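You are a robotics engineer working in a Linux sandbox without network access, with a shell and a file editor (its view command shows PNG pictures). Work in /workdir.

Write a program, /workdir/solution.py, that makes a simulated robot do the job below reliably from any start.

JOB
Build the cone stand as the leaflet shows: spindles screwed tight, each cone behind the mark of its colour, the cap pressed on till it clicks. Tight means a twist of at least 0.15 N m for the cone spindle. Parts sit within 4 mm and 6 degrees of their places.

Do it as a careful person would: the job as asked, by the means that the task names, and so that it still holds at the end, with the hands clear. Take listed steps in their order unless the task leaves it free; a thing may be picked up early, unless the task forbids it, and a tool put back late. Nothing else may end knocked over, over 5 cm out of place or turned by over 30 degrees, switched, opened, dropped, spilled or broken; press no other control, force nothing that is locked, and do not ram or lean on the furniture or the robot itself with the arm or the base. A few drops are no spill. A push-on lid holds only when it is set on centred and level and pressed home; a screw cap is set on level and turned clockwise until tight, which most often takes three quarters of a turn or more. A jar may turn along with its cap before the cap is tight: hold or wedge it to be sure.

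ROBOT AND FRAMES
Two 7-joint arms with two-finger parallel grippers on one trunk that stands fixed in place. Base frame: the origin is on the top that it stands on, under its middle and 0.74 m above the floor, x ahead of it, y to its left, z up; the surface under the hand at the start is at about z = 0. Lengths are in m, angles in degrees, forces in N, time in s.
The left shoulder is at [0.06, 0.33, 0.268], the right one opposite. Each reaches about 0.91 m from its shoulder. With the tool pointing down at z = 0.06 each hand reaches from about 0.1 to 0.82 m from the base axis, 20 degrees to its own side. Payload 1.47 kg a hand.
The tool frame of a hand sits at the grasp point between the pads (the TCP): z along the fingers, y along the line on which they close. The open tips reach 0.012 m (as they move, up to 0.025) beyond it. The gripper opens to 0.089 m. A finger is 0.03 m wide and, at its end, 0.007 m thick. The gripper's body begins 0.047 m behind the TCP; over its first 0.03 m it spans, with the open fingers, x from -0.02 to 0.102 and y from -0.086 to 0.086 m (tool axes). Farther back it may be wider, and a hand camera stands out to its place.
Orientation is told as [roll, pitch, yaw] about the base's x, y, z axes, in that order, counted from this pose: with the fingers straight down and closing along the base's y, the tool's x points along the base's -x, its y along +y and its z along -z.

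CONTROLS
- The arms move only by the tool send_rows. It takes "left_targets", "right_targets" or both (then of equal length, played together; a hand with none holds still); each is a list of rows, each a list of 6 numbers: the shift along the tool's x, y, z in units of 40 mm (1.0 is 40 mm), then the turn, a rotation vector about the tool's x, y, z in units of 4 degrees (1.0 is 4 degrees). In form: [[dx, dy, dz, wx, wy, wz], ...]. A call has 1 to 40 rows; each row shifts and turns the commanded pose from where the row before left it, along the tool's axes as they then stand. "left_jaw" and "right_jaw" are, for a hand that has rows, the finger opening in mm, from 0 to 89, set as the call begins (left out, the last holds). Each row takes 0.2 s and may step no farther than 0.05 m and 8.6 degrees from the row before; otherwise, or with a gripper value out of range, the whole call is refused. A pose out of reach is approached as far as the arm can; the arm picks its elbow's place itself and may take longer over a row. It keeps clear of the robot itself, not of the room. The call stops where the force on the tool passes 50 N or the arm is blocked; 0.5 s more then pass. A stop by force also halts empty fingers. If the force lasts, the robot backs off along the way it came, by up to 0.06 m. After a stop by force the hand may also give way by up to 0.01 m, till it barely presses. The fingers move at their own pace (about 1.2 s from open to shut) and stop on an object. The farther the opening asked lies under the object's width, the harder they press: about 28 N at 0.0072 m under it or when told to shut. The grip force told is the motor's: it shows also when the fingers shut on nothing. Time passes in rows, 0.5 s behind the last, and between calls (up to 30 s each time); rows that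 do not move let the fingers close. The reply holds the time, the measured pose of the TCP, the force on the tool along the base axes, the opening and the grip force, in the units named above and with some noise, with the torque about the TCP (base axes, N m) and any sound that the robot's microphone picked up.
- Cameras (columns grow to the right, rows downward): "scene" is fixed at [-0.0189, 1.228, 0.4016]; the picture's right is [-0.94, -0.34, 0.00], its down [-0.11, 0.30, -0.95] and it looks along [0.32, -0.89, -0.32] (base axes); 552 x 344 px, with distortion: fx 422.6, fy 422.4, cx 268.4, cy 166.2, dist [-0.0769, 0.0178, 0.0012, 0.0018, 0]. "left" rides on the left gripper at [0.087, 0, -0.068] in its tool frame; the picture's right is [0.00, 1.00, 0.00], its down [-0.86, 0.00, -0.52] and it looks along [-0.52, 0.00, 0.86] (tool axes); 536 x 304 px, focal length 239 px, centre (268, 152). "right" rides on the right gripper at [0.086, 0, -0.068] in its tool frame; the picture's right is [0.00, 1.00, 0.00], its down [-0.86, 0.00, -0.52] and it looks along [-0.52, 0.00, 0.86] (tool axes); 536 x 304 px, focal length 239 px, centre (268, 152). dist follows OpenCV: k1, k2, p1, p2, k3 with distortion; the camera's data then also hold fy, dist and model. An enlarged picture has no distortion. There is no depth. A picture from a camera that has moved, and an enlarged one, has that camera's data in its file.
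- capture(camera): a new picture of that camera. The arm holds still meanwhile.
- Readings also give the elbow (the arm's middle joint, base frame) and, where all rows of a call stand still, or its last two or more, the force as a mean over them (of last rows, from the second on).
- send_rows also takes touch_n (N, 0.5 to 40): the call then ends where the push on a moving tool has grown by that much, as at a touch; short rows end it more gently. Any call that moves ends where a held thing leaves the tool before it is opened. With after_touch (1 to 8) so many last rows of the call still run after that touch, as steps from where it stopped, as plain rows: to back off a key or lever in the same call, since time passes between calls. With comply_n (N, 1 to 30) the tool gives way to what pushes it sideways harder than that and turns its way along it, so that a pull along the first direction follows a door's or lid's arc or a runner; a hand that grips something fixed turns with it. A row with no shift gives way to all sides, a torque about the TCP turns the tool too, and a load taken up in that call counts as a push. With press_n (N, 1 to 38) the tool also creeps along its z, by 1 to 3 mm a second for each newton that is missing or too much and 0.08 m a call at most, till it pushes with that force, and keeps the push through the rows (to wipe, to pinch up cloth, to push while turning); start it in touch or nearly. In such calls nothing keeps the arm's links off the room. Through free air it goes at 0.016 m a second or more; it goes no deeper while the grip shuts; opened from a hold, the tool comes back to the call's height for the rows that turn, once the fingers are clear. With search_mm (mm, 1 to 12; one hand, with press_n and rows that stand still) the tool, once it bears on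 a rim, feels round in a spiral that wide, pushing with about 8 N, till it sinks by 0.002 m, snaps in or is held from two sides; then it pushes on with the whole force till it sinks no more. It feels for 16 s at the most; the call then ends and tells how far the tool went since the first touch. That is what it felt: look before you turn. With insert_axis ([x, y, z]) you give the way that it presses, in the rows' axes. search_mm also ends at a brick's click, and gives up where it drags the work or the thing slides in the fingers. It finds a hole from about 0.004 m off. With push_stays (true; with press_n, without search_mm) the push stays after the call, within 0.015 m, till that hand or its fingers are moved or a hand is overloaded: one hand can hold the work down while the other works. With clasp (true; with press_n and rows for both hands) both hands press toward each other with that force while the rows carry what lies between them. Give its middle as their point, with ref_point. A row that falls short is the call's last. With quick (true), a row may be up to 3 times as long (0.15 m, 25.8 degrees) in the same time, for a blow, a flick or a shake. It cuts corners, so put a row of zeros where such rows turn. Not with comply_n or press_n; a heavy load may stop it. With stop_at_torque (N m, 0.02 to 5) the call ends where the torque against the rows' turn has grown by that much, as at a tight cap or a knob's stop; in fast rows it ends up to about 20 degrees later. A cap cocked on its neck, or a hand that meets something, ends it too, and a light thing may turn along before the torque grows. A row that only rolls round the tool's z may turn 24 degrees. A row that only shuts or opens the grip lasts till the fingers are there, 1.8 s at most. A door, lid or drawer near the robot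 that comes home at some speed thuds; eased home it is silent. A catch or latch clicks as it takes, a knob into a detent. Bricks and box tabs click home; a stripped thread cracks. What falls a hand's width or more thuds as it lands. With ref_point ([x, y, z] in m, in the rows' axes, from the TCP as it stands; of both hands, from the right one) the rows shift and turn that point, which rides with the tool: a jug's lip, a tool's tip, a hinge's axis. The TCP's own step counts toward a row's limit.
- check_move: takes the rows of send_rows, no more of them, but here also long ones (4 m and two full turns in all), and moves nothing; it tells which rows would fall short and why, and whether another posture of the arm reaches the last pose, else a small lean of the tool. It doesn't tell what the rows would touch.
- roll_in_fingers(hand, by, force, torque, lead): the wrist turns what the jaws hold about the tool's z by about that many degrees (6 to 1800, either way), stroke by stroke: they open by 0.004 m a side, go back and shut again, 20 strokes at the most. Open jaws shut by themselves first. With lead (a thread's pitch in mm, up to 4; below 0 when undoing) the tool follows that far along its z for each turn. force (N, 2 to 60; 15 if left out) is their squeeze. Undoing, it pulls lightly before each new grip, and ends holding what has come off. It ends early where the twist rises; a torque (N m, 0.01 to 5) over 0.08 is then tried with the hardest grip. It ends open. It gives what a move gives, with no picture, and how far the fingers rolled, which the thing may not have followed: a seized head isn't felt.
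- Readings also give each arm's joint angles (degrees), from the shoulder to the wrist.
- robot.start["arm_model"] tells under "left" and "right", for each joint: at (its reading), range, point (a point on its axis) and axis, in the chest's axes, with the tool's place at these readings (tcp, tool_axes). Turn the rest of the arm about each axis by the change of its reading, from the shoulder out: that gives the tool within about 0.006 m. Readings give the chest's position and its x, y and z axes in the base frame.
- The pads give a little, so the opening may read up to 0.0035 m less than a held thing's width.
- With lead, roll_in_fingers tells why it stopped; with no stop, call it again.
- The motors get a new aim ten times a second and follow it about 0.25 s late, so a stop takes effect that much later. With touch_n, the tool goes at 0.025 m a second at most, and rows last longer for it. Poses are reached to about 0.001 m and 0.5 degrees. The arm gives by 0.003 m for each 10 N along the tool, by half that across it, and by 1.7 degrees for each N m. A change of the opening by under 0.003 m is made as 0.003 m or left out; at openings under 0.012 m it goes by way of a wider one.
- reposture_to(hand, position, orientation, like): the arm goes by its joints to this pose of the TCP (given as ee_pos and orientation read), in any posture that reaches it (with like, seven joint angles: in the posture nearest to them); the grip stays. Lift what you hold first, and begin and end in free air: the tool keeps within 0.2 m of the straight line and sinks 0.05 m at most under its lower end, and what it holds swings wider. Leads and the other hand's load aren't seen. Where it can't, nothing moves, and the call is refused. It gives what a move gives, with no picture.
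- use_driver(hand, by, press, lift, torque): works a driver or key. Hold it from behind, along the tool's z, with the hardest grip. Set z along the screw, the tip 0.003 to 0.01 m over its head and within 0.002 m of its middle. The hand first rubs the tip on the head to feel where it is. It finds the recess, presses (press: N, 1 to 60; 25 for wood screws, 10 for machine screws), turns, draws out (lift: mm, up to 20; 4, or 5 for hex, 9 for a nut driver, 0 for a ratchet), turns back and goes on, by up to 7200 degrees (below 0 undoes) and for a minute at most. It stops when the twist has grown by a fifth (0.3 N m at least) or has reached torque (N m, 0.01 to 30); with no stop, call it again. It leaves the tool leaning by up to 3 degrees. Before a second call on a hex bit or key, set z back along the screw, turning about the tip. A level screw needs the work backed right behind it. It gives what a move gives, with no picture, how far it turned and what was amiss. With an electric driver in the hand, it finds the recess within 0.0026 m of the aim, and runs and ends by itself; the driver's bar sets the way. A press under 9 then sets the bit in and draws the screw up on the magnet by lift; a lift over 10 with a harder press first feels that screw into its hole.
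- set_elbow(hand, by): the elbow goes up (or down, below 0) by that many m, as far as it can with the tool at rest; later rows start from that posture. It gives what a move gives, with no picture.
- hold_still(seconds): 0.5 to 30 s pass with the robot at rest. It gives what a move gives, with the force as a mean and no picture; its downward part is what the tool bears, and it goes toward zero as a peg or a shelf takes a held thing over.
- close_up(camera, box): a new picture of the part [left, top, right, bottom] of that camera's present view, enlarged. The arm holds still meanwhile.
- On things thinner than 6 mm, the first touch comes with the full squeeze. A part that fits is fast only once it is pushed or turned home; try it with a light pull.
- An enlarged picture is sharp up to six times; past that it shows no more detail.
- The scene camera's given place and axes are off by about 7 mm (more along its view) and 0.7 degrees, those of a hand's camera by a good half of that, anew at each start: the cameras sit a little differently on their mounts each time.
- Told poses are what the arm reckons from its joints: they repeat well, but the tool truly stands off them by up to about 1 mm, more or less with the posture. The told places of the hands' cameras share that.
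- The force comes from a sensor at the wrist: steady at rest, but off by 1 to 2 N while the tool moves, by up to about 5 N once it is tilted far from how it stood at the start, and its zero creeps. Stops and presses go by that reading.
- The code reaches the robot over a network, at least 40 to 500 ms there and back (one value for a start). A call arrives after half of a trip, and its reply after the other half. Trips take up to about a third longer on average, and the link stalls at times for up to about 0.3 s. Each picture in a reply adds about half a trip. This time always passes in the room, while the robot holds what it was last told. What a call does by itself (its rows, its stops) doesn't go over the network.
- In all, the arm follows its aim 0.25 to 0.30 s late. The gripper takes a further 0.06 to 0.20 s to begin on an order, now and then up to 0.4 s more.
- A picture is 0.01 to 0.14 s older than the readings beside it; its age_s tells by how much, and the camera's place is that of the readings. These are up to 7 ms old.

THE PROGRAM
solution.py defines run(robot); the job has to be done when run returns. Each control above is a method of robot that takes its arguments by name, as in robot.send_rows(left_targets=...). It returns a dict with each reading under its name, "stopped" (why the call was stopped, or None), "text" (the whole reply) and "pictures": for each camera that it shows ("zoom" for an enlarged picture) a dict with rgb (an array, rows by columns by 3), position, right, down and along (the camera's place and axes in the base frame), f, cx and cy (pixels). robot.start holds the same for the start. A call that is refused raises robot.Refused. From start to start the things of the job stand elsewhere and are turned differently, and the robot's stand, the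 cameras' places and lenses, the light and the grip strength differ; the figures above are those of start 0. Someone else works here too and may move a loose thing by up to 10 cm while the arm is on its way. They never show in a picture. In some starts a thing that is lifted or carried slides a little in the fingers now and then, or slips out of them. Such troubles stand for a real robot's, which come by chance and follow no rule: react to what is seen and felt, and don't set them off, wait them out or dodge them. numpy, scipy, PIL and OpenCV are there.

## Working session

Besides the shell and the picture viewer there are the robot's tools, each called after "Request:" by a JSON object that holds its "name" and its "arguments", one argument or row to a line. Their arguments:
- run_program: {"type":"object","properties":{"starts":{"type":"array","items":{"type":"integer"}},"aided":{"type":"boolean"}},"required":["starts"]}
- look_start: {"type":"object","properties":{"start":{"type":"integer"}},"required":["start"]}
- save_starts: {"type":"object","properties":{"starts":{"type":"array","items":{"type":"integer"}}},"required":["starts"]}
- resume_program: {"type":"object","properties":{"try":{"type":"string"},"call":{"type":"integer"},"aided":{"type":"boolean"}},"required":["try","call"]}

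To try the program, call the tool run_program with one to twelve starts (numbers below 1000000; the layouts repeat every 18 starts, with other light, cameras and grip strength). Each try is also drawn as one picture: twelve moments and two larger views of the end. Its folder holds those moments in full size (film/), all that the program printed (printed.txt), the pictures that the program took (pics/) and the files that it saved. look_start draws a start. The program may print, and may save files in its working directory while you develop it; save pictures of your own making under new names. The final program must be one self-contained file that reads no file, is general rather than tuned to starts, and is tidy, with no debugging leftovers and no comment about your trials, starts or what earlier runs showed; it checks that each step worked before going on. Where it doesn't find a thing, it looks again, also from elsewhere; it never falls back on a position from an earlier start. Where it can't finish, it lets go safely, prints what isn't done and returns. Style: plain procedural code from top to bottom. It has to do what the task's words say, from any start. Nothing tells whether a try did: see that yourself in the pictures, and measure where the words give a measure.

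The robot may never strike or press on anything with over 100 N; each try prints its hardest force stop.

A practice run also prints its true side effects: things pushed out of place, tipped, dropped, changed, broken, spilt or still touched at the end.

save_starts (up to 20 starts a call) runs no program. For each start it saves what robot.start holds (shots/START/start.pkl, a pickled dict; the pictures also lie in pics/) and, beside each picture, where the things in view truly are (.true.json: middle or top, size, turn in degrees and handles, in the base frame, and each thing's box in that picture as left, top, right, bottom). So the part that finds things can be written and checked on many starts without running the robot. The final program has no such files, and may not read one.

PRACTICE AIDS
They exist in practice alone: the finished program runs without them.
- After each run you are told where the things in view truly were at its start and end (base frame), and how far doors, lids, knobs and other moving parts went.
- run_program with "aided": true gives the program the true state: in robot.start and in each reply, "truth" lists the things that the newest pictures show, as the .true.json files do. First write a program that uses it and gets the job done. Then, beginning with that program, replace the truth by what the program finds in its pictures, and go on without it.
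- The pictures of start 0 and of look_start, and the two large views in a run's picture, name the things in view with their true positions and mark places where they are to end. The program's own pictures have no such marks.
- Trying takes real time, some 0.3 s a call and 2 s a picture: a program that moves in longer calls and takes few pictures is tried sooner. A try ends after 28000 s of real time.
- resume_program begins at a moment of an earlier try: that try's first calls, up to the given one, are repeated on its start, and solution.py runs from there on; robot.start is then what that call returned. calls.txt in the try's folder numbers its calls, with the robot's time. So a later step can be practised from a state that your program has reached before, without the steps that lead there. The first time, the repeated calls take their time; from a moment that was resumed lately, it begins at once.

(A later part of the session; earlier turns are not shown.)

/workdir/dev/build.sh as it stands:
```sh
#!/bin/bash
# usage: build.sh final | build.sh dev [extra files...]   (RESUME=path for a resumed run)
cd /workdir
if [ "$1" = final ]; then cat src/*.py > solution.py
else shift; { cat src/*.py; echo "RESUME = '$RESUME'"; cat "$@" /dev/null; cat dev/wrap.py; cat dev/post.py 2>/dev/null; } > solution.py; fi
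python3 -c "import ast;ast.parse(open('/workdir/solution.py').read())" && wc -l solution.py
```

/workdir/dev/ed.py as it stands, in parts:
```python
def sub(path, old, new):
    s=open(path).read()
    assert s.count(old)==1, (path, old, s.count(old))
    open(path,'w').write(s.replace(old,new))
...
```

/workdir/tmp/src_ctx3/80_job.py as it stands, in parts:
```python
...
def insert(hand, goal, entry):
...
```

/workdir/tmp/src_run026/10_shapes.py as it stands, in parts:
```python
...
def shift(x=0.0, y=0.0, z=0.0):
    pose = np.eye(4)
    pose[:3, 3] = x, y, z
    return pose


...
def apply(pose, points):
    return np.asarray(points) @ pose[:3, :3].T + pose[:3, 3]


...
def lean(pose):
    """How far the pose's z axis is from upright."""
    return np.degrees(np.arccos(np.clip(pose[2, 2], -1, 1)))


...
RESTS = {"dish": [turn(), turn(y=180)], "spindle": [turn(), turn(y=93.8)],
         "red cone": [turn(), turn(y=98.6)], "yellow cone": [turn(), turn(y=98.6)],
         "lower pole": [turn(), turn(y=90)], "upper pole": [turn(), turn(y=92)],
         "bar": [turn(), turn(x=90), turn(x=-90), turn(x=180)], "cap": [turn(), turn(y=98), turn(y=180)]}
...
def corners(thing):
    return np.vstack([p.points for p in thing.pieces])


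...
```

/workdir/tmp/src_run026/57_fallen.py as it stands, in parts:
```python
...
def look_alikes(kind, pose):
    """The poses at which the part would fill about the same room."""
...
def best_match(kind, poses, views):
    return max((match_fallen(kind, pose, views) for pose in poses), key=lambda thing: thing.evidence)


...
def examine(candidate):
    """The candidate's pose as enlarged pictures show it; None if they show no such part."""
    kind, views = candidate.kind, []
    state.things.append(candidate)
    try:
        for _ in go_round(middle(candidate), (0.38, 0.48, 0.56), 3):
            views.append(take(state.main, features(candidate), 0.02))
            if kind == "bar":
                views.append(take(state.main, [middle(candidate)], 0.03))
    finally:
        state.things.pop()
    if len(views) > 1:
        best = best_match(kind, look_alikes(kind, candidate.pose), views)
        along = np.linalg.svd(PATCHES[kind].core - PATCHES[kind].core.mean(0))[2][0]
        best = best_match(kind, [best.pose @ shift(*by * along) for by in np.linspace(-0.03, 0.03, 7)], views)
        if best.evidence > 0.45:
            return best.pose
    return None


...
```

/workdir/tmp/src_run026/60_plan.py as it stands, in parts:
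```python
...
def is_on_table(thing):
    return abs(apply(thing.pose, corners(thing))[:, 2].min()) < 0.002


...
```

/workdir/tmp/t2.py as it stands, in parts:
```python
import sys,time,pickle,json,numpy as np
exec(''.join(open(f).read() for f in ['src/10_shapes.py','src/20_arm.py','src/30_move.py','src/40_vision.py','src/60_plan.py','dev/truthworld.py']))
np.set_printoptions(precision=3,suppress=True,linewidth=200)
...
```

```bash
cd /workdir && grep -n "" runs/026_start134/log.txt | sed -n '/#84 /,/#106 /p' | cut -c1-230; echo; sed -n 295,310p runs/026_start128/log.txt | cut -c1-220
```

```text
73:#84 t166 send_r r {targets: 1} p[471.9 162.7 269.4] F[0.1, 0.0, -0.3] M[-0.01, 0.01, 0.01] g88.9 q[50 37 1 58 0 85 62]  
74:#86 t169 repost r {like: [56, 14, -6, 93, 1, 73, 128]} p[402.   95.6 269.8] F[0.2, 0.0, -0.3] M[0.0, 0.02, 0.0] g88.9 q[ 58 14 -8 93  2 73 127]  
75:#87 t170 send_r r {targets: 1} p[402.   95.4 269.7] F[0.0, 0.1, -0.4] M[0.0, 0.01, 0.01] g88.9 q[ 58 14 -8 93  2 73 127]  
76:NOTE found dish [384.4 184.    1.1] lean 1
77:PLAN pick dish right tilt 0 cost 0.1 at [156.3 216.2   0. ] lean 0 [ 80.  23.   1. 106.  -0.  51.  22.]
78:#89 reposture_to {'like': [80, 23, 1, 106, 0, 51, 22]} REFUSED the robot refused: it found no way there; nothing moved
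79:#90 t182 repost r {like: [69, 18, -4, 100, 1, 62, 75]} p[291.1 177.  190.8] F[-0.3, -0.2, -0.2] M[0.03, -0.05, 0.02] g88.9 q[67 18 -2 99 0 62 75]  
80:#91 reposture_to {'like': [80, 23, 1, 106, 0, 51, 22]} REFUSED the robot refused: it found no way there; nothing moved
81:#92 t184 repost r {like: [73, 21, -1, 103, 0, 57, 49]} p[225.2 202.7 151.9] F[0.1, -0.2, -0.2] M[0.03, 0.02, 0.01] g88.9 q[ 72 21  1 103 -1 56 49]  
82:#93 reposture_to {'like': [80, 23, 1, 106, 0, 51, 22]} REFUSED the robot refused: it found no way there; nothing moved
83:#94 t186 repost r {like: [76, 22, 1, 104, -1, 54, 36]} p[190.9 210.9 132.8] F[0.2, -0.4, -0.2] M[0.05, 0.04, 0.01] g88.9 q[ 72 22  5 104 -3 54 37]  
84:#95 reposture_to {'like': [80, 23, 1, 106, 0, 51, 22]} REFUSED the robot refused: it found no way there; nothing moved
85:#96 t187 send_r r {targets: 4} p[191.  211.2 186.8] F[-0.4, -0.3, -0.7] M[0.04, -0.05, 0.02] g88.9 q[ 72 19  6 100 -2 62 37]  right hand out of reach, approached as far as the arm can: row 2 (row 2: the arm would meet the other
86:PRINT Trouble: the right hand did not get where it should (out of reach).
87:PLAN pick dish right tilt 0 cost 0.2 at [384.4 184.    1.1] lean 1 [58. 33. -1. 90.  2. 57.  7.]
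88:#97 t196 repost r {like: [58, 33, -1, 90, 2, 57, 7]} p[386.8 183.3 115.1] F[-0.2, 0.2, -0.4] M[-0.02, -0.05, 0.0] g88.9 q[57 33 0 90 1 57 8]  
89:#98 t197 send_r r {targets: 1} p[385.7 183.  115.8] F[-0.3, -0.1, -0.4] M[0.02, -0.05, 0.0] g88.9 q[57 33 0 90 1 57 8]  
90:#99 t199 send_r r {targets: 1, jaw: 40.0} p[385.7 183.  115.7] F[-0.3, -0.1, -0.4] M[0.01, -0.05, 0.0] g40.3 q[57 33 0 90 1 57 8]  
91:   match o12 v26 dish sup 1.00 n 106 share 0.87 d [-0.2  0.5 -0. ] [-0. -0.  0.] at [384.2 184.5   1.1]
92:#103 t204 send_r r {targets: 9, touch_n: 5} p[384.9 183.7  76. ] F[0.0, -0.4, -0.5] M[0.06, 0.02, 0.01] g40.3 q[57 36 0 92 1 52 8]  
93:   match o13 v27 dish sup 1.00 n 97 share 0.76 d [0.4 0.3 0. ] [-0.  0. -0.] at [384.6 184.9   1.1]
94:#105 t208 send_r r {targets: 16, touch_n: 5} p[384.3 184.   31.2] F[-0.1, -0.2, -0.3] M[0.05, -0.01, 0.0] g40.3 q[57 40 1 93 1 47 8]  
95:   match o14 v28 dish sup 0.99 n 92 share 0.71 d [ 0.1 -0.1 -0. ] [-0.  0. -0.] at [384.7 184.8   1.1]
96:#107 t210 send_r r {targets: 1, jaw: 0.0} p[384.3 184.1  31.5] F[-0.2, -0.2, -0.1] M[0.07, 0.0, 0.0] g24.4 q[57 40 1 93 1 47 8]  
97:#108 t213 send_r r {targets: 9, touch_n: 15} p[383.8 184.2  72.4] F[0.0, -0.3, -0.9] M[0.05, 0.01, 0.0] g24.4 q[57 36 1 92 1 52 8]  
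98:#110 t215 repost r {like: [54, 8, 4, 125, 0, 47, -2]} p[309.8  69.6 129.7] F[-0.2, 0.1, -0.5] M[0.0, -0.02, 0.02] g24.4 q[ 54  8  4 125  0 48 -2]  
99:#111 t217 repost r {like: [57, -21, 1, 158, 0, 44, -12]} p[224.6 -66.7 117.3] F[0.0, -0.1, -0.6] M[0.02, 0.01, 0.01] g24.4 q[ 54 -21  4 158  2 43 -13]  
100:#112 t218 send_r r {targets: 1} p[224.6 -66.7 117.2] F[0.0, -0.1, -0.6] M[0.02, 0.01, 0.01] g24.4 q[ 54 -21  4 158  2 43 -13]  
101:   match o15 v29 dish sup 1.00 n 90 share 0.69 d [-0.1  0.   0.1] [-0.2  0.   0. ] at [225.  -65.9  86.7]
102:#114 t220 send_r r {targets: 2} p[149.3 -38.8 117.5] F[-0.1, -0.3, -1.1] M[0.04, 0.0, 0.01] g24.4 q[ 63 -23 11 159  6 44 -1]  
103:   match o16 v30 base sup 0.94 n 80 share 0.48 d [ 0.7 -0.2  0. ] [0.  0.  0.2] at [ 224.5 -151.1    0. ]
104:#116 t222 send_r r {targets: 2} p[224.5 -67.1 117.7] F[-0.2, 0.0, -0.8] M[0.01, -0.03, 0.02] g23.7 q[ 56 -21  2 158  1 44 -13]  
105:#117 t223 hold_s r {seconds: 0.5} p[224.6 -67.2 117.5] F[-0.2, -0.1, -0.8] M[0.03, -0.04, 0.02] g23.7 q[ 56 -21  2 158  1 44 -13]  
106:#118 t226 send_r r {targets: 8, touch_n: 5} p[223.9 -66.8  77.5] F[0.1, -0.2, -0.5] M[0.02, 0.01, 0.01] g23.7 q[ 56 -14  3 160  1 34 -13]  
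107:#119 t227 send_r r {targets: 3} p[224.  -66.9  79.5] F[0.1, -0.2, -0.6] M[0.03, 0.01, 0.02] g23.7 q[ 56 -15  3 160  1 35 -13]  
108:#120 t230 send_r r {targets: 12, touch_n: 3} p[224.4 -67.   66.1] F[0.0, -0.1, -0.7] M[0.01, 0.01, 0.02] g23.7 q[ 55 -12  3 160  1 32 -13]  
109:   rim [-0.  -0.1] sunk 6.4 [ 0.  -0.1 -0.7]
110:#121 t234 send_r r {targets: 14, touch_n: 4} p[224.7 -66.6  49.2] F[-0.3, 0.0, 0.1] M[0.04, 0.01, 0.02] g23.7 q[ 55 -8  3 161  2 27 -13] STOP stopped in row 14 (right hand): the force on the tool changed by as much as was aske
111:   seated dish [224.8 -65.8  18.7] lean 0.2
112:#122 t236 send_r r {targets: 1, jaw: 40.0} p[224.7 -66.6  49.2] F[0.0, -0.1, -0.2] M[0.01, 0.01, 0.01] g39.5 q[ 55 -8  3 161  2 27 -13]  
113:#123 t238 send_r r {targets: 6} p[225.2 -67.3 134. ] F[0.1, 0.1, -0.3] M[0.01, 0.0, 0.01] g39.5 q[ 55 -24  3 156  2 47 -14]  
114:   match o17 v31 dish sup 0.98 n 95 share 0.79 d [-0.7  0.6  1. ] [-0.  -0.2  0. ] at [225.2 -65.4  19. ]
115:CHECKPOINT 124 done dish real 467
116:PLAN pick dish right tilt -20 cost 2.4 at [156.3 216.2   0. ] lean 0 [69. 29. -0. 97. 22. 62. 60.]
117:#126 t245 repost r {like: [78, 3, -14, 127, 13, 55, 22]} p[226.6  78.4 150.3] F[0.0, -0.5, -0.2] M[0.07, 0.0, -0.01] g39.5 q[ 69  3 -6 127 12 54 23]  
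118:#127 t246 repost r {like: [69, 29, 0, 97, 22, 62, 60]} p[193.4 215.  112. ] F[-0.2, -0.5, 0.0] M[0.09, -0.04, -0.02] g39.5 q[68 29 1 97 21 62 60]  
119:#128 t248 send_r r {targets: 1} p[193.7 215.  112.5] F[-0.3, -0.5, 0.1] M[0.09, -0.05, -0.02] g39.5 q[68 29 1 97 21 62 60]  
120:   match o18 v33 dish sup 0.98 n 110 share 0.85 d [-1.2 -0.2  0. ] [ 0.  0. -0.] at [155.2 216.    0. ]
121:#132 t252 send_r r {targets: 9, touch_n: 5} p[178.7 214.9  74.3] F[-0.4, -0.3, 0.2] M[0.05, -0.07, 0.0] g39.5 q[ 69 32  2 100 22 56 60]  
122:   match o19 v34 dish sup 0.84 n 100 share 0.77 d [-0.7 -0.4  0. ] [ 0.  0. -0.] at [154.4 215.6   0. ]
123:#134 t257 send_r r {targets: 16, touch_n: 5} p[163.3 215.8  31.9] F[-0.3, -0.2, 0.2] M[0.04, -0.06, -0.01] g39.5 q[ 70 35  3 102 23 50 59]  
124:   match o20 v35 dish sup 0.79 n 96 share 0.74 d [0.1 0.2 0. ] [ 0.  0. -0.] at [154.6 215.8   0. ]
125:#136 t259 send_r r {targets: 1, jaw: 0.0} p[163.6 215.9  32.3] F[-0.2, 0.0, 0.4] M[0.04, -0.05, -0.01] g24.7 q[ 70 35  3 102 23 50 59]  
126:#137 t261 send_r r {targets: 8, touch_n: 15} p[164.6 216.8  72.2] F[-0.3, -0.1, -0.3] M[0.03, -0.06, 0.0] g24.7 q[ 70 31  3 101 22 55 61]  
127:#139 t263 repost r {like: [53, 6, 11, 128, 15, 56, 45]} p[204.3  62.4 117.9] F[-0.2, -0.1, -0.4] M[0.02, -0.05, 0.02] g24.7 q[ 52  6 12 129 15 56 45]  
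128:#140 t266 repost r {like: [47, -17, 2, 149, 9, 63, 24]} p[224.  -98.1 134.4] F[-0.3, 0.1, -0.5] M[0.0, -0.04, 0.02] g24.7 q[ 44 -17  5 149 10 63 23]  
129:#141 t267 repost r {like: [30, -29, 0, 161, 0, 68, 0]} p[ 232.3 -231.9  119.7] F[-0.5, 0.1, -0.3] M[-0.01, -0.07, 0.04] g24.7 q[ 30 -29  0 161  0 68  0]  
130:#142 t269 send_r r {targets: 1} p[ 232.3 -231.9  119.4] F[-0.4, 0.3, -0.1] M[-0.02, -0.08, 0.04] g24.7 q[ 30 -29  0 161  0 68  0]  
131:   match o21 v36 dish sup 0.77 n 97 share 0.75 d [ 1.1 -0.1  0. ] [ 0.2 -0.4 -0.1] at [ 225.3 -235.7   86.7]
132:   match o22 v36 dish sup 0.92 n 97 share 0.75 d [ 1.4 -0.  -0.4] [ 1.1 -0.4 -0.2] at [ 225.6 -235.3   87. ]
133:   match o23 v37 base sup 0.97 n 198 share 0.73 d [-0.1  0.2  0. ] [ 0.   0.  -0.2] at [ 224.7 -151.     0. ]
134:#145 t272 send_r r {targets: 1} p[ 230.9 -231.7  119.4] F[-0.2, -0.1, -0.3] M[0.03, -0.04, 0.02] g24.7 q[ 30 -29  1 161  0 68  1]  
135:#146 t273 hold_s r {seconds: 0.5} p[ 230.9 -231.8  119.4] F[-0.3, -0.2, -0.2] M[0.04, -0.05, 0.02] g24.7 q[ 30 -29  1 161  0 68  1]  
136:#147 t276 send_r r {targets: 9, touch_n: 5} p[ 230.3 -232.    78.9] F[-0.1, -0.2, 0.1] M[0.05, -0.05, 0.02] g24.7 q[ 30 -23  1 164  0 58  1]  
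137:#148 t277 send_r r {targets: 3} p[ 230.6 -231.8   81. ] F[-0.1, -0.3, -0.2] M[0.06, -0.03, 0.01] g24.7 q[ 30 -23  1 164  0 58  1]  
138:#149 t281 send_r r {targets: 12, touch_n: 3} p[ 230.9 -231.7   69.2] F[1.4, 1.6, 0.3] M[0.09, -0.08, 0.01] g24.7 q[ 30 -21  1 165  0 55  1]  
139:   rim [0.3 0.4] sunk 5.3 [1.4 1.6 0.3]
140:#150 t285 send_r r {targets: 15, touch_n: 4} p[ 231.3 -231.7   51. ] F[0.3, 0.7, 0.6] M[0.04, -0.09, 0.0] g24.7 q[ 29 -17  1 166  0 50  1] STOP stopped in row 15 (right hand): the force on the tool changed by as much as was as
141:   seated dish [ 225.  -235.6   18.5] lean 0.0
142:#151 t286 send_r r {targets: 1, jaw: 40.0} p[ 230.7 -232.9   50.9] F[-0.1, -0.3, 0.1] M[0.05, -0.03, 0.01] g40.0 q[ 29 -17  1 166  0 50  1]  
143:#152 t288 send_r r {targets: 6} p[ 253.4 -218.3  131.1] F[0.1, -0.1, 0.0] M[0.01, 0.03, 0.0] g40.0 q[ 29 -25  2 156  0 68  1]  
144:   match o24 v38 dish sup 0.99 n 100 share 0.77 d [0.2 0.3 0.6] [-0.1 -0.2  0. ] at [ 224.6 -236.2   18.6]
145:CHECKPOINT 153 done dish real 547
146:PLAN pick spindle right tilt -20 cost 0.7 at [ 202.6 -414.3    0. ] lean 0 [-32. -34.   1. 156.   0.  78.   0.]
147:#155 t298 send_r r {targets: 2} p[ 252.4 -218.9  181.1] F[0.0, -0.3, -0.2] M[0.05, -0.01, -0.01] g40.0 q[ 29 -30  2 151  0 79  1]  
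148:#156 t300 repost r {like: [1, -32, -1, 152, -1, 80, 2]} p[ 271.4 -332.   181. ] F[-0.1, 0.0, -0.1] M[0.0, -0.02, 0.0] g40.0 q[ 1 -32 -1 152 -1 80  1]  
149:#157 t302 repost r {like: [-32, -35, 1, 154, 0, 81, 0]} p[ 231.7 -432.4  181.1] F[0.1, -0.1, 0.3] M[0.0, -0.03, -0.01] g40.0 q[-31 -35  0 154  0 81  0]  
150:#158 t303 send_r r {targets: 1} p[ 231.2 -432.2  166.1] F[-0.3, -0.3, 0.3] M[0.05, -0.07, -0.01] g40.0 q[-31 -34  0 156  0 78  0]  
151:   match o25 v40 spindle sup 1.00 n 105 share 1.00 d [2.1 0.5 0. ] [0. 0. 0.] at [ 204.6 -413.8    0. ]
152:#162 t307 send_r r {targets: 8, touch_n: 5} p[ 222.3 -424.8  128.7] F[0.0, -0.4, 0.1] M[0.06, -0.03, -0.02] g40.0 q[-30 -33  0 162  0 71  1]  
153:   match o26 v41 spindle sup 1.00 n 104 share 1.00 d [-0.3 -0.1  0. ] [0. 0. 0.] at [ 204.4 -413.9    0. ]
154:#164 t312 send_r r {targets: 16, touch_n: 5} p[ 208.8 -416.3   86.4] F[-0.4, -0.2, 0.4] M[0.03, -0.08, 0.0] g40.0 q[-30 -30  0 168  0 62  1]  
155:   match o27 v42 spindle sup 1.00 n 103 share 1.00 d [0.  0.3 0. ] [0. 0. 0.] at [ 204.4 -413.6    0. ]
156:#166 t314 send_r r {targets: 1, jaw: 0.0} p[ 209.  -416.4   86.6] F[-0.4, -0.1, 0.3] M[0.04, -0.09, 0.0] g18.5 q[-30 -30  0 168  0 62  1]  
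157:#167 t317 send_r r {targets: 9, touch_n: 15} p[ 209.3 -416.4  126.6] F[-0.2, -0.3, -0.2] M[0.06, -0.05, -0.01] g18.5 q[-30 -37  0 165  0 72  1]  
158:#169 t319 repost r {like: [1, -56, 0, 170, 0, 86, -2]} p[ 178.7 -327.6  149.7] F[-0.2, -0.4, -0.2] M[0.07, -0.05, -0.02] g18.5 q[ 1 -56  1 170  0 86 -1]  
159:#170 t321 repost r {like: [41, -37, 1, 158, 3, 79, 4]} p[ 194.5 -196.9  166.2] F[-0.5, -0.5, -0.6] M[0.07, -0.05, 0.0] g18.5 q[ 40 -37  2 158  3 79  4]  
160:#171 t323 repost r {like: [63, -10, -3, 135, -4, 75, -7]} p[227.  -60.9 175.8] F[-0.4, -0.5, -0.6] M[0.05, -0.04, 0.03] g18.5 q[ 61 -10 -1 134 -3 75 -8]  
161:#172 t324 send_r r {targets: 1} p[227.  -60.9 175.8] F[-0.4, -0.5, -0.6] M[0.05, -0.05, 0.03] g18.5 q[ 61 -10 -1 134 -3 75 -8]  
162:   match o28 v43 spindle sup 0.91 n 68 share 0.67 d [-0.1 -0.1  0.1] [-0.1 -0.4  0. ] at [224.8 -66.5  89.1]
163:   match o29 v44 base sup 0.76 n 86 share 0.54 d [-0.5 -0.2  0. ] [0.  0.  0.1] at [ 224.4 -150.5    0. ]
164:#175 t327 send_r r {targets: 1} p[227.  -60.9 175.8] F[-0.5, -0.6, -0.5] M[0.06, -0.06, 0.03] g18.5 q[ 61 -10 -1 134 -3 75 -8]  
165:#176 t330 send_r r {targets: 9, touch_n: 5} p[226.8 -60.2 136.3] F[-0.3, -0.4, -0.4] M[0.05, -0.04, 0.04] g18.5 q[ 61 -6  0 138 -3 67 -7]  
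166:#177 t332 send_r r {targets: 3} p[226.8 -60.1 138. ] F[-0.1, -0.3, -0.6] M[0.03, -0.02, 0.02] g18.5 q[ 61 -7  0 138 -3 68 -7]  
167:#178 t334 send_r r {targets: 13, touch_n: 3} p[226.9 -60.  130.8] F[-0.2, -0.3, 0.2] M[0.01, 0.02, 0.02] g18.5 q[ 61 -6  0 139 -3 66 -7] STOP stopped in row 10 (right hand): the force on the tool changed by as much as was aske
168:   rim [0.5 0.7] sunk 0.3 [-0.2 -0.3  0.2]
169:#179 t336 send_r r {targets: 3} p[225.8 -61.2 132.8] F[0.0, -0.3, -0.5] M[0.04, 0.0, 0.01] g18.5 q[ 61 -6  0 139 -3 67 -8]  
170:#180 t339 send_r r {targets: 9, touch_n: 3} p[226.4 -61.  126.3] F[-0.3, -1.1, -0.5] M[0.02, -0.04, 0.03] g18.5 q[ 60 -5  0 139 -3 66 -8] STOP stopped in row 9 (right hand): the force on the tool changed by as much as was aske
171:   rim [-0.8 -0.7] sunk 4.8 [-0.3 -1.1 -0.5]
172:#181 t340 send_r r {targets: 5, touch_n: 3} p[226.4 -61.1 126.3] F[-0.4, -0.9, 0.1] M[0.03, -0.02, 0.03] g18.5 q[ 60 -5  0 139 -3 66 -8] STOP stopped in row 4 (right hand): the force on the tool changed by as much as was asked
173:   seated spindle [223.9 -66.1  39.6] lean 0.3
174:#182 t342 send_r r {targets: 1, jaw: 38.0} p[226.4 -61.1 126.2] F[-0.1, -0.3, -0.1] M[0.04, -0.02, 0.03] g37.7 q[ 60 -5  0 139 -3 66 -8]  
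175:#183 t344 send_r r {targets: 6} p[236.2 -34.7 206.4] F[-0.1, -0.2, -0.4] M[0.01, 0.0, 0.02] g37.7 q[ 60 -7  1 126 -3 80 -8]  
176:   match o30 v45 spindle sup 1.00 n 105 share 1.00 d [ 0.3 -0.4  7.4] [0.2 0.  0. ] at [224.3 -65.8  39.4]
177:CHECKPOINT 184 before tighten real 633
178:PLAN reach tilt 0 cost 0.1 [ 58. -30.   0. 149.   0.  61. -12.]
179:#185 t348 send_r r {targets: 3} p[224.6 -65.3 203.4] F[-0.1, 0.0, -0.5] M[0.01, -0.01, 0.02] g37.7 q[ 59 -30 -1 149 -1 61 -11]  
180:   match o31 v46 base sup 0.88 n 109 share 0.70 d [-0.4 -0.1  0. ] [0.  0.  0.1] at [ 224.3 -150.1    0. ]
181:#187 t353 send_r r {targets: 18, touch_n: 5} p[224.5 -65.3 119.8] F[0.2, -0.1, -0.1] M[0.04, 0.03, 0.02] g37.7 q[ 59 -21  0 157  0 44 -11]  
182:   stroke -110
183:   stroke 110
184:#188 t356 send_r r {targets: 6} p[224.1 -65.1 119.7] F[-0.3, 0.7, 0.0] M[-0.07, -0.02, 0.02] g37.7 q[ 77 -22 -20 157 -11  45 -114]  
185:#189 t357 send_r r {targets: 1, jaw: 0.0} p[224.7 -65.4 119.7] F[-0.1, -0.1, 0.2] M[0.0, -0.02, 0.02] g18.7 q[ 77 -22 -20 157 -11  45 -114]  
186:#190 t362 send_r r {targets: 17, stop_at_torque: 0.1} p[224.3 -65.6 118.8] F[0.9, 1.1, -0.4] M[0.14, -0.06, 0.0] g18.7 q[ 41 -22 18 158 10 44 91]  
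187:#191 t364 send_r r {targets: 1, jaw: 28.0} p[224.3 -65.9 119.5] F[0.1, 0.1, -0.3] M[-0.01, 0.0, 0.02] g27.6 q[ 41 -22 18 157  9 45 91]  
188:#192 t368 send_r r {targets: 11} p[224.4 -65.5 120.9] F[0.0, -0.3, -0.3] M[0.06, 0.0, 0.03] g27.6 q[ 78 -23 -21 157 -11  45 -113]  
189:#193 t369 send_r r {targets: 1, jaw: 0.0} p[224.3 -65.5 120.7] F[-0.1, -0.2, -0.2] M[0.05, -0.01, 0.0] g18.7 q[ 78 -23 -21 157 -11  45 -113]  
190:#194 t374 send_r r {targets: 17, stop_at_torque: 0.1} p[224.7 -65.9 119.7] F[0.2, 0.6, -0.3] M[0.04, 0.0, -0.01] g18.7 q[ 42 -22 17 157  9 44 91]  
191:#195 t377 send_r r {targets: 1, jaw: 28.0} p[224.4 -66.  120.2] F[0.0, 0.0, -0.1] M[0.02, 0.0, 0.02] g28.3 q[ 42 -22 17 157  9 45 92]  
< truncated lines 120-509 >
...2 89]  
582:NOTE inspect 98 bar sup 0.93 share 0.81 [ 185.8 -531.8    0. ]
583:#558 t1065 send_r r {targets: 1, jaw: 0.0} p[ 185.3 -532.    27.1] F[0.1, -0.5, -0.1] M[0.12, 0.03, 0.06] g23.9 q[-58 -17  0 175  0 22 89]  
584:#559 t1068 send_r r {targets: 9, touch_n: 15} p[ 185.  -532.2   68. ] F[0.2, -0.5, -1.1] M[0.13, 0.04, 0.06] g23.9 q[-58 -30  0 174  0 36 89]  
585:#561 t1070 repost r {like: [-28, -22, 0, 155, 0, 47, 60]} p[ 339.7 -478.6  136.1] F[0.0, -0.7, -1.3] M[0.12, 0.01, 0.06] g23.9 q[-28 -22  0 155  0 47 60]  
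586:#562 t1072 repost r {like: [-4, -25, -2, 144, -1, 62, 24]} p[ 393.4 -361.9  214.4] F[0.3, -0.9, -1.2] M[0.16, 0.06, 0.04] g23.9 q[ -4 -26 -1 144 -1 62 24]  
587:#563 t1074 repost r {like: [17, -31, 0, 134, 0, 77, -14]} p[ 367.  -235.8  295.9] F[0.2, -0.6, -1.2] M[0.13, 0.05, 0.05] g23.9 q[ 16 -31  1 134  0 77 -14]  
588:#564 t1076 repost r {like: [47, -44, 0, 129, 0, 95, -42]} p[ 225.3 -149.   375.9] F[-0.1, -0.8, -1.1] M[0.16, -0.01, 0.06] g23.9 q[ 46 -44  1 129  0 95 -43]  
589:#565 t1078 send_r r {targets: 1} p[ 225.1 -149.   375.9] F[0.1, -0.7, -1.1] M[0.14, 0.01, 0.06] g23.9 q[ 46 -44  1 129  0 95 -43]  
590:   match o83 v99 bar sup 0.66 n 137 share 0.68 d [ 0.3 -0.2  0.1] [-0.  -0.2 -0. ] at [ 224.9 -149.4  348.7]
591:   match o84 v99 bar sup 0.76 n 140 share 0.71 d [ 0.1 -0.2  2. ] [-0.   0.4  0. ] at [ 224.9 -149.5  346.8]
592:   match o85 v99 bar sup 0.76 n 140 share 0.71 d [ 0.1 -0.2  2.1] [-0.1  0.6  0. ] at [ 224.8 -149.5  346.7]
593:#567 t1080 send_r r {targets: 2} p[ 265.  -149.6  375.4] F[0.0, -0.4, -1.5] M[0.1, 0.02, 0.05] g23.9 q[ 45 -38 -2 126 -2 93 -46]  
594:   match o86 v100 upper pole sup 0.76 n 179 share 0.66 d [-0.  -0.3  0. ] [ 0.  -0.1 -0.8] at [ 224. -150.  140.]
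595:#569 t1082 send_r r {targets: 2} p[ 224.7 -149.3  377. ] F[0.1, -0.4, -1.4] M[0.1, 0.03, 0.05] g23.9 q[ 46 -44  1 128  0 96 -42]  
596:#570 t1083 hold_s r {seconds: 0.5} p[ 225.1 -149.3  377.3] F[0.2, -0.4, -1.3] M[0.1, 0.05, 0.05] g23.9 q[ 46 -44  1 128  0 96 -42]  
597:#571 t1086 send_r r {targets: 8, touch_n: 5} p[ 225.2 -148.1  337.3] F[0.2, -0.1, -1.1] M[0.06, 0.03, 0.07] g23.9 q[ 46 -45  1 136  1 90 -42]  
598:#572 t1087 send_r r {targets: 3} p[ 225.  -148.2  339.3] F[0.1, -0.3, -1.0] M[0.08, 0.03, 0.05] g23.9 q[ 46 -45  1 136  1 90 -42]  
599:#573 t1090 send_r r {targets: 13, touch_n: 3} p[ 224.8 -148.6  326.5] F[0.0, -0.6, -1.1] M[0.1, 0.01, 0.05] g23.9 q[ 46 -46  2 138  1 88 -42]  
600:   rim [ 0.6 -0. ] sunk 6.6 [ 0.  -0.6 -1.1]
601:#574 t1094 send_r r {targets: 15, touch_n: 4} p[ 224.8 -148.4  308.4] F[0.2, -0.4, 1.4] M[0.1, 0.04, 0.06] g23.9 q[ 46 -47  2 142  1 86 -42]  
602:   seated bar [ 224.7 -149.1  279.3] lean 0.3
603:#575 t1096 send_r r {targets: 1, jaw: 40.0} p[ 224.8 -148.8  307.4] F[0.1, -0.4, -0.4] M[0.1, 0.02, 0.07] g39.5 q[ 46 -47  2 142  1 85 -42]  
604:#576 t1098 send_r r {targets: 6} p[ 225.2 -147.9  392.3] F[0.0, -0.5, -0.5] M[0.1, 0.0, 0.04] g39.5 q[ 46 -42  2 125  1 98 -42]  
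605:   match o87 v101 bar sup 0.69 n 136 share 0.82 d [ 0.3  0.5 -0.2] [0.1 0.7 0.1] at [ 224.5 -149.6  279.8]
606:CHECKPOINT 577 done bar real 1849
607:PLAN pick cap right tilt -37 cost 2.1 at [ 107.1 -257.     0. ] lean 0 [ 79. -18.  -0. 160.  -6.  76.  -6.]
608:#578 t1105 repost r {like: [81, -34, 0, 132, -6, 118, -9]} p[ 109.3 -190.5  326.1] F[0.3, -0.2, -0.6] M[-0.01, 0.05, 0.02] g39.5 q[ 78 -34  2 132 -5 118 -10]  
609:#579 t1108 send_r r {targets: 6} p[ 109.2 -189.3  101.4] F[-0.1, -0.5, -0.9] M[0.01, 0.0, 0.06] g39.5 q[ 77 -18  2 160 -5 75 -6]  
610:   match o88 v103 cap sup 0.97 n 90 share 1.00 d [ 1.3 -2.2  0. ] [0. 0. 0.] at [ 108.5 -259.2    0. ]
611:#583 t1112 send_r r {targets: 9, touch_n: 5} p[ 110.2 -215.2   70.1] F[-0.2, -0.1, -1.0] M[-0.06, -0.01, 0.08] g39.5 q[ 76 -18  2 166 -6 68 -6]  
612:   match o89 v104 cap sup 0.97 n 90 share 1.00 d [-0.   0.1  0. ] [0. 0. 0.] at [ 108.4 -259.1    0. ]
613:#585 t1116 send_r r {targets: 15, touch_n: 5} p[ 109.5 -243.2   33.6] F[-0.3, -0.3, -0.9] M[-0.03, -0.01, 0.09] g39.5 q[ 74 -14  2 172 -9 58 -6]  
614:   match o90 v105 cap sup 1.00 n 90 share 1.00 d [-0.2 -0.7  0. ] [0. 0. 0.] at [ 108.3 -259.9    0. ]
615:#587 t1118 send_r r {targets: 1, jaw: 0.0} p[ 109.5 -243.    33.6] F[-0.2, -0.1, -0.9] M[-0.05, -0.01, 0.09] g22.9 q[ 74 -14  2 172 -8 58 -6]  
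616:#588 t1120 send_r r {targets: 8, touch_n: 15} p[ 109.4 -243.1   38.2] F[-0.3, -0.5, -1.1] M[-0.01, -0.02, 0.08] g22.9 q[ 74 -15  2 172 -8 60 -6]  right hand out of reach, approached as far as the arm can: row 2 (row 2: the arm
617:#589 check right hand would fall short: row 1, 2, 3, 4, 5 (row 1: the arm would meet the robot's body; short by 0.03 m and 0.0 degrees; another posture of the arm reaches the last pose)
618:#590 t1124 send_r r {targets: 8, touch_n: 10} p[ 110.3 -200.9   94.1] F[0.1, -0.3, -1.1] M[-0.03, 0.04, 0.06] g22.9 q[ 78 -19  0 162 -6 74 -6]  
619:#591 t1126 send_r r {targets: 5} p[ 110.6 -200.9  268.8] F[-0.1, -0.5, -1.1] M[-0.02, 0.0, 0.08] g22.9 q[ 78 -36  1 143 -6 110 -10]  
620:#592 t1128 repost r {like: [79, -11, 3, 113, -4, 115, -7]} p[111.9 -74.7 329.5] F[0.0, -0.5, -1.2] M[-0.02, 0.02, 0.07] g22.9 q[ 77 -11  5 113 -4 115 -8]  
621:#593 t1131 repost r {like: [65, -15, 0, 109, -16, 120, -27]} p[ 224.2 -131.5  382.3] F[0.0, -0.3, -1.1] M[-0.04, 0.01, 0.07] g22.4 q[ 63 -15  2 109 -16 120 -28]  
622:#594 t1132 send_r r {targets: 1} p[ 224.2 -131.6  382.3] F[0.0, -0.3, -1.0] M[-0.04, 0.01, 0.07] g22.4 q[ 63 -15  2 109 -16 120 -28]  
623:   match o91 v106 cap sup 0.81 n 52 share 0.58 d [0.5 0.  0.2] [-0.   0.2  0. ] at [ 223.8 -148.2  348.3]
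624:   match o92 v106 cap sup 0.91 n 55 share 0.61 d [-0.7  0.   1.6] [-0.4  1.8  0.1] at [ 223.9 -149.4  347.6]
625:#596 t1134 send_r r {targets: 2} p[ 144.3 -129.9  382.3] F[0.1, -0.2, -1.1] M[-0.05, 0.02, 0.06] g22.4 q[ 66 -20  9 112 -8 123 -18]  
626:   match o93 v107 upper pole sup 0.76 n 63 share 0.20 d [-0.   0.2 -0. ] [0.  0.2 0.2] at [ 224.2 -150.3  140. ]
627:#598 t1137 send_r r {targets: 3} p[ 224.8 -131.   383.1] F[-0.2, -0.4, -1.1] M[-0.04, -0.02, 0.09] g22.4 q[ 62 -14  4 108 -16 121 -28]  
628:#599 t1139 send_r r {targets: 8, touch_n: 5} p[ 225.  -130.8  342.7] F[-0.2, -0.5, -1.0] M[-0.01, -0.01, 0.1] g22.4 q[ 61 -14  4 115 -15 115 -26]  
629:#600 t1140 send_r r {targets: 3} p[ 225.  -130.8  344.9] F[-0.4, -0.3, -0.9] M[-0.03, -0.03, 0.11] g22.4 q[ 61 -14  4 114 -15 115 -26]  
630:#601 t1144 send_r r {targets: 13, touch_n: 3} p[ 225.2 -130.6  336.4] F[-0.3, -0.3, -0.6] M[-0.06, -0.01, 0.09] g22.4 q[ 61 -14  4 116 -15 114 -26] STOP stopped in row 11 (right hand): the force on the tool changed by as much 
631:   rim [0.7 0.6] sunk 1.6 [-0.3 -0.3 -0.6]
632:#602 t1145 send_r r {targets: 1} p[ 225.1 -130.5  335.1] F[-0.3, -0.4, -0.9] M[-0.01, -0.01, 0.08] g22.4 q[ 61 -14  4 116 -15 114 -26]  
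633:#603 t1146 send_r r {targets: 1} p[ 225.  -130.7  334.4] F[-0.4, -0.3, -0.9] M[-0.03, -0.02, 0.1] g22.4 q[ 61 -14  4 116 -15 114 -26]  
634:#604 t1147 send_r r {targets: 1} p[ 225.  -130.8  333.2] F[-0.3, -0.5, -0.9] M[-0.01, -0.02, 0.09] g22.4 q[ 61 -14  4 116 -15 113 -26]  
635:#605 t1148 send_r r {targets: 1} p[ 225.  -130.9  332.2] F[-0.2, -0.4, -1.0] M[-0.04, -0.01, 0.08] g22.4 q[ 61 -14  4 116 -15 113 -26]  
636:#606 t1149 send_r r {targets: 1} p[ 225.  -131.   332.2] F[-0.3, -0.4, -1.0] M[-0.04, -0.02, 0.09] g22.4 q[ 61 -14  4 116 -15 113 -26]  
637:#607 t1150 send_r r {targets: 1} p[ 224.9 -130.7  331.5] F[-0.4, -0.4, -0.2] M[-0.04, -0.02, 0.1] g22.4 q[ 61 -14  4 117 -15 113 -26]  
638:#608 t1151 send_r r {targets: 1} p[ 224.1 -131.3  331. ] F[-0.6, -0.6, 2.9] M[-0.08, -0.01, 0.1] g22.4 q[ 61 -14  4 117 -15 113 -26]  
639:#609 t1152 send_r r {targets: 1} p[ 224.7 -130.5  330.7] F[-0.6, -0.5, 4.1] M[-0.11, 0.0, 0.1] g22.4 q[ 61 -14  4 117 -15 113 -26]  
640:#610 t1153 send_r r {targets: 1} p[ 225.  -130.8  330.4] F[-0.6, -0.5, 6.3] M[-0.12, -0.03, 0.1] g22.4 q[ 61 -14  4 117 -15 113 -26]  
641:#611 t1154 send_r r {targets: 1} p[ 224.9 -130.   329.9] F[-1.0, -0.4, 8.1] M[-0.11, 0.14, 0.08] g22.4 q[ 61 -14  4 117 -15 113 -26]  heard: snap
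642:#612 t1155 send_r r {targets: 1} p[ 225.  -130.1  329.8] F[-1.0, -0.4, 9.6] M[-0.16, 0.15, 0.07] g22.4 q[ 61 -14  4 117 -15 113 -26]  
643:#613 t1156 send_r r {targets: 1} p[ 224.4 -130.1  329.8] F[-0.7, -0.4, 12.0] M[-0.21, 0.14, 0.07] g22.4 q[ 61 -14  4 117 -15 113 -26]  
644:#614 t1158 send_r r {targets: 1} p[ 224.3 -131.2  330. ] F[-0.7, -0.1, -1.8] M[0.01, 0.08, 0.09] g22.4 q[ 61 -14  4 117 -15 113 -26]  
645:   seated cap [ 223.8 -150.   295.9] lean 0.1
646:#615 t1159 send_r r {targets: 1, jaw: 41.0} p[ 224.1 -131.1  330. ] F[-0.3, -0.4, -1.1] M[-0.05, -0.02, 0.1] g41.1 q[ 61 -14  4 117 -15 113 -26]  
647:#616 t1161 send_r r {targets: 6} p[225.2 -78.4 396.4] F[-0.3, -0.4, -1.1] M[-0.04, -0.03, 0.09] g41.1 q[ 62 -4  7 95 -15 125 -25]  
648:   match o94 v108 cap sup 0.81 n 90 share 1.00 d [ 0.  -0.3  0.8] [0.1 0.1 0. ] at [ 223.8 -150.1  296.7]
649:CHECKPOINT 617 done cap real 1968
650:#618 t1164 repost r {like: [47, -50, 0, 133, 0, 83, 0]} p[ 245.2 -128.1  399.5] F[-0.3, 0.0, -0.2] M[0.03, -0.02, 0.04] g41.1 q[ 46 -50  0 133  1 83 -1]  
651:#619 t1165 send_r r {targets: 1} p[ 245.1 -128.2  399.8] F[0.0, 0.1, -0.6] M[0.03, 0.0, 0.05] g41.1 q[ 46 -50  0 133  1 83 -1]  
652:#621 t1167 repost r {like: [17, -41, 0, 128, 0, 78, 0]} p[ 368.8 -233.3  399.6] F[0.0, -0.1, -0.7] M[0.05, -0.02, 0.05] g41.1 q[ 17 -41  0 128  0 78  0]  
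653:#622 t1168 send_r r {targets: 1} p[ 368.9 -232.5  399.4] F[0.0, 0.0, -0.8] M[0.03, -0.02, 0.05] g41.1 q[ 17 -41  0 128  0 78  0]  
654:#624 t1170 repost r {like: [47, -41, 0, 128, 0, 78, 0]} p[278.8 -91.2 399.2] F[0.0, 0.0, -0.8] M[0.07, -0.01, 0.05] g41.1 q[ 48 -41  0 128  0 78  0]  
655:#625 t1172 repost r {like: [77, -41, 0, 128, 0, 78, 0]} p[129.8 -13.6 400.2] F[-0.1, -0.2, -0.5] M[0.09, 0.0, 0.04] g41.1 q[ 75 -41  2 128  1 78 -1]  
656:#626 t1173 send_r r {targets: 1} p[130.5 -13.6 399.9] F[-0.1, 0.1, -0.4] M[0.05, -0.01, 0.04] g41.1 q[ 75 -41  2 128  1 78 -1]  
657:NOTE inspect 109 red cone sup 0.81 share 0.27 [ 226.4 -233.9   20. ]
658:NOTE inspect 110 red cone sup 0.9 share 0.23 [ 225.7 -232.8   20. ]
659:NOTE inspect 111 red cone sup 0.0 share 0.0 [ 223.9 -235.6   20. ]
660:NOTE inspect 109 yellow cone sup 0.96 share 0.45 [226.4 -64.7  20. ]
661:NOTE inspect 110 yellow cone sup 0.88 share 0.29 [224.7 -64.5  20. ]
662:NOTE inspect 111 yellow cone sup 0.6 share 0.32 [224.8 -66.9  20. ]
663:NOTE inspect 109 dish sup 0.8 share 0.25 [ 226.1 -235.6   18. ]
664:NOTE inspect 110 dish sup 0.81 share 0.32 [ 225.7 -235.4   18. ]
665:NOTE inspect 111 dish sup 0.0 share 0.08 [ 223.9 -235.6   18. ]
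666:NOTE inspect 109 dish sup 0.61 share 0.48 [225.9 -65.   18. ]
667:NOTE inspect 110 dish sup 0.78 share 0.4 [226.4 -65.4  18. ]
668:NOTE inspect 111 dish sup 0.69 share 0.45 [223.6 -64.7  18. ]
669:NOTE inspect 109 bar sup 0.89 share 0.27 [ 224.1 -150.   280. ]
670:NOTE inspect 110 bar sup 0.76 share 0.4 [ 224.9 -150.2  280. ]
671:NOTE inspect 111 bar sup 0.84 share 0.27 [ 222.6 -150.2  280. ]
672:NOTE inspect 109 lower pole sup 0.0 share 0.0 [ 224.3 -150.6   18. ]
673:NOTE inspect 110 lower pole sup 0.0 share 0.06 [ 224.3 -150.6   18. ]
674:NOTE inspect 111 lower pole sup 0.0 share 0.06 [ 224.3 -150.6   18. ]
675:NOTE inspect 109 upper pole sup 0.0 share 0.02 [ 224.2 -150.3  140. ]
676:NOTE inspect 110 upper pole sup 0.91 share 0.19 [ 223.8 -149.8  140. ]
677:NOTE inspect 111 upper pole sup 0.85 share 0.18 [ 222.7 -150.6  140. ]
678:NOTE inspect 109 spindle sup 0.0 share 0.0 [ 223.9 -235.6   32. ]
679:NOTE inspect 110 spindle sup 0.0 share 0.0 [ 223.9 -235.6   32. ]
680:NOTE inspect 111 spindle sup 0.0 share 0.0 [ 223.9 -235.6   32. ]
681:NOTE inspect 109 spindle sup 0.0 share 0.0 [225.  -65.6  32. ]
682:NOTE inspect 110 spindle sup 0.0 share 0.0 [225.  -65.6  32. ]
683:NOTE inspect 111 spindle sup 0.0 share 0.0 [225.  -65.6  32. ]
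684:NOTE inspect 109 cap sup 0.55 share 0.55 [ 223.7 -149.7  296. ]
685:NOTE inspect 110 cap sup 0.0 share 0.0 [ 224.2 -150.1  296. ]
686:NOTE inspect 111 cap sup 0.0 share 0.0 [ 224.2 -150.1  296. ]
687:#628 t1177 repost r {like: [28, -49, 0, 131, 0, 83, 0]} p[ 308.  -196.2  405. ] F[0.2, 0.2, -0.9] M[0.02, 0.01, 0.05] g41.1 q[ 29 -48  0 131  0 83  0]  
688:#629 t1179 repost r {like: [-21, -56, 0, 134, 0, 87, 0]} p[ 285.  -415.   405.1] F[0.0, 0.1, -1.1] M[-0.02, -0.01, 0.04] g41.1 q[-22 -56  1 134  0 88  0]  
689:#630 t1181 repost r {like: [-70, -64, 0, 137, 0, 92, 0]} p[ 128.4 -517.4  399.9] F[0.0, -0.2, -1.2] M[0.01, 0.01, 0.06] g41.1 q[-70 -64  0 137  0 92  0]  
690:#631 t1182 send_r r {targets: 1} p[ 128.8 -517.5  400. ] F[0.1, -0.2, -1.1] M[0.02, 0.02, 0.05] g41.1 q[-70 -64  0 137  0 92  0]  
691:#632 t1185 send_r r {targets: 7} p[ 135.8 -536.6  650.1] F[-0.1, -0.3, -1.3] M[0.02, -0.02, 0.06] g41.1 q[-68 -25 -1 65 -1 125  1]  
692:END real 2003 calls 632 views 112

#305 t520 send_r l {targets: 6} p[266.  739.2 115.2] F[0.1, 0.1, -0.3] M[-0.03, 0.02, 0.0] g39.1 q[-60  8 -3 128  0 46 -3]  
   match o41 v63 dish sup 1.00 n 106 share 0.87 d [-0.5 -0.3  0. ] [ 0.  0. -0.] at [264.3 738.4   0. ]
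PLAN pick dish left tilt -20 cost 1.5 at [196.  607.7  16.2] lean 17 [-78.  20.   4. 112.   8.  84.  12.]
#308 t533 repost l {like: [-78, 20, 4, 112, 8, 84, 12]} p[197.  677.3 112.7] F[-0.6, -1.0, -0.8] M[0.03, -0.06, 0.05] g39.1 q[-75 20  1 112  9 84 11]  
#309 t534 send_r l {targets: 1} p[197.2 677.1 112.5] F[-0.5, -0.9, -0.7] M[0.03, -0.06, 0.04] g39.1 q[-75 20  1 112  9 84 11]  
   match o42 v65 dish sup 0.66 n 110 share 0.85 d [-0.3  4.8 -0. ] [-0.  0.  0.] at [195.8 612.6  16.2]
#313 t538 send_r l {targets: 8, touch_n: 5} p[197. 658.  81.] F[-0.9, -1.0, -0.3] M[0.1, -0.11, 0.09] g39.1 q[-74 20  1 118  9 78 11]  
   match o43 v66 dish sup 0.41 n 102 share 0.78 d [-0.5  0.3 -0. ] [-0. -0.  0.] at [195.3 612.8  16.2]
#315 t542 send_r l {targets: 15, touch_n: 5} p[197.2 630.1  45. ] F[-0.5, -1.3, -0.4] M[0.1, -0.06, 0.05] g39.1 q[-73 20  1 125 10 71 10]  
   match o44 v67 dish sup 0.45 n 96 share 0.74 d [-0.3  0.1 -0. ] [-0. -0.  0.] at [195.  612.9  16.2]
#317 t544 send_r l {targets: 1, jaw: 0.0} p[196.6 631.5  46. ] F[0.2, 0.7, 2.3] M[-0.02, -0.29, 0.19] g23.5 q[-74 20  1 125 11 71 10]  
#318 t546 send_r l {targets: 9, touch_n: 15} p[196.7 630.7  61.8] F[-0.4, -1.0, -0.4] M[0.05, -0.05, 0.03] g0.0 q[-73 18  1 125 10 73 11] STOP stopped in row 4 (left hand): the held thing left the tool; the commanded pos
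PRINT Trouble: the dish slipped out of the fingers.
#319 t547 send_r l {targets: 1, jaw: 30.0} p[196.7 630.6  61.8] F[-0.5, -0.9, -0.5] M[0.03, -0.06, 0.05] g30.0 q[-73 18  1 125 10 73 11]  
#320 t549 send_r l {targets: 6} p[196.3 630.4 141.7] F[-0.8, -1.1, -0.9] M[0.02, -0.08, 0.07] g30.0 q[-73  9  0 122 10 85 12]  
   match o45 v68 dish sup 0.05 n 101 share 0.78 d [-0.1  1.  -0.7] [-0.3 -0.1  0. ] at [226.1 535.2  17.3]
```

```bash
cd /workdir && cat > tmp/e1.py <<'EOF'
import sys; sys.path.insert(0,'dev')
from ed import *
sub('src/57_fallen.py','''        best = best_match(kind, [best.pose @ shift(*by * along) for by in np.linspace(-0.03, 0.03, 7)], views)
''','''        best = best_match(kind, [best.pose @ shift(*by * along) for by in np.linspace(-0.03, 0.03, 7)], views)
        best = best_match(kind, [best.pose] + look_alikes(kind, best.pose), views)
''')
sub('src/60_plan.py','''    return abs(apply(thing.pose, corners(thing))[:, 2].min()) < 0.002
''','''    """Tells whether the thing rests on the table and leans on nothing."""
    return (abs(apply(thing.pose, corners(thing))[:, 2].min()) < 0.002
            and any(abs(lean(thing.pose) - lean(attitude)) < 4 for attitude in RESTS[thing.kind]))
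''')
EOF
python3 tmp/e1.py; cat dev/drop.py; cat dev/e_rec.py
```

```text
# ---- dev only: lets a carried thing go on purpose, to practise the recovery
DROP = SimpleNamespace(left=None, rng=None, count=0, happened=None, rate={}, most=99)
def drop_seed():
    DROP.rng = np.random.default_rng(int(np.asarray(state.robot.start['pictures']['scene']['rgb']).sum()) if 'scene' in state.robot.start.get('pictures', {}) else 1)
def do_drop(hand, toward):
    load = state.loads[hand]; DROP.left = None; DROP.count += 1; DROP.happened = load.thing
    say('NOTE drop', load.thing.kind, 'at', mm(middle(load.thing)))
    a = state.aims[hand]; d = toward[:3, 3] - a[:3, 3]; d = d / max(norm(d), 1e-6) * min(norm(d), 0.05)
    state.loads[hand] = None
    _send(hand, [shift(*d * k / 2) @ a for k in (1, 2)], jaw=gap(hand) + 0.012)
    _send(hand, [state.aims[hand]] * 3)
    _send(hand, [state.aims[hand]], jaw=0)
    if gap(hand) > 0.006: _send(hand, [state.aims[hand]], jaw=load.opening); _send(hand, [raised(state.aims[hand], .04)]); _send(hand, [state.aims[hand]], jaw=0)
    state.loads[hand] = load
    check_load(hand)
_send = send
def send(hand, goals, jaw=None, **options):
    if state.loads[hand] and DROP.left is not None:
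        way = np.cumsum([apart(a, b) for a, b in zip([state.aims[hand]] + goals, goals)])
        if way[-1] > DROP.left:
            k = int(np.searchsorted(way, DROP.left))
            if k: _send(hand, goals[:k], jaw, **options)
            do_drop(hand, goals[-1] if 'touch_n' not in options else state.aims[hand])
        DROP.left -= way[-1]
    return _send(hand, goals, jaw, **options)
_reposture = reposture
def reposture(hand, pose, angles, splits=3):
    if state.loads[hand] and DROP.left is not None:
        d = apart(tcp(hand), pose)
        if d > DROP.left:
            q = joints(hand) + (angles - joints(hand)) * DROP.left / d
            _reposture(hand, forward(hand, q)[1][0], q)
            do_drop(hand, pose)
        DROP.left -= d
    return _reposture(hand, pose, angles, splits)
_pick0 = pick
def pick(thing, pickup):
    if DROP.rng is None: drop_seed()
    reach = 0.1 + norm((middle(thing) - middle(state.base))[:2]) + {'dish': .25, 'spindle': .25, 'red cone': .3, 'yellow cone': .3, 'lower pole': .1, 'upper pole': .2, 'bar': .35, 'cap': .35}[thing.kind]
    DROP.left = DROP.rng.uniform(0.03, reach) if DROP.count < DROP.most and DROP.rng.random() < DROP.rate.get(thing.kind, 0) else None
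    _pick0(thing, pickup)
DROP.rate = {'dish': .2, 'spindle': .2, 'yellow cone': .25, 'red cone': .25, 'lower pole': .4, 'upper pole': .4, 'bar': .5, 'cap': .5}; DROP.most = 5
def true_of(thing, near):
    name = {'dish': 'cone dish', 'spindle': 'cone spindle', 'red cone': 'thread cone', 'yellow cone': 'thread cone', 'bar': 'thread guide bar', 'cap': 'pole cap'}.get(thing.kind, thing.kind)
    mine = [t for t in (DEV.truth or []) if t['name'] == name]
    others = [middle(t) for t in standing_things() if t is not thing and t.kind.split()[-1] == thing.kind.split()[-1] and not t.kind.endswith('pole')]
    mine = [t for t in mine if all(norm(np.array(t['centre']) - o) > 0.015 for o in others)]
    t = min(mine, key=lambda t: norm((np.array(t['centre']) - near)[:2]), default=None)
    return t and (mm(t['centre']).tolist(), t['yaw'], t['tilt'])
def tighten(spindle): spindle.done = True
_find_part = find_part
def find_part(thing):
    checkpoint('before find ' + thing.kind)
    try: pose = _find_part(thing)
    except Failed:
        say('NOTE found nothing; truth', true_of(thing, middle(thing))); raise
    t = new_thing(thing.kind, pose)
    say('NOTE found middle', mm(middle(t)), 'lean', round(lean(pose)), 'truth', true_of(thing, middle(t)))
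    return pose
_candidates = candidates
def candidates(kind, point):
    r = _candidates(kind, point)
    say('NOTE found candidates', kind, mm(point), [(mm(middle(t)).round().tolist(), round(t.evidence, 2)) for t in r])
    return r
```

```bash
cd /workdir && dev/build.sh dev dev/drop.py dev/e_rec.py
```

```text
2525 solution.py
```

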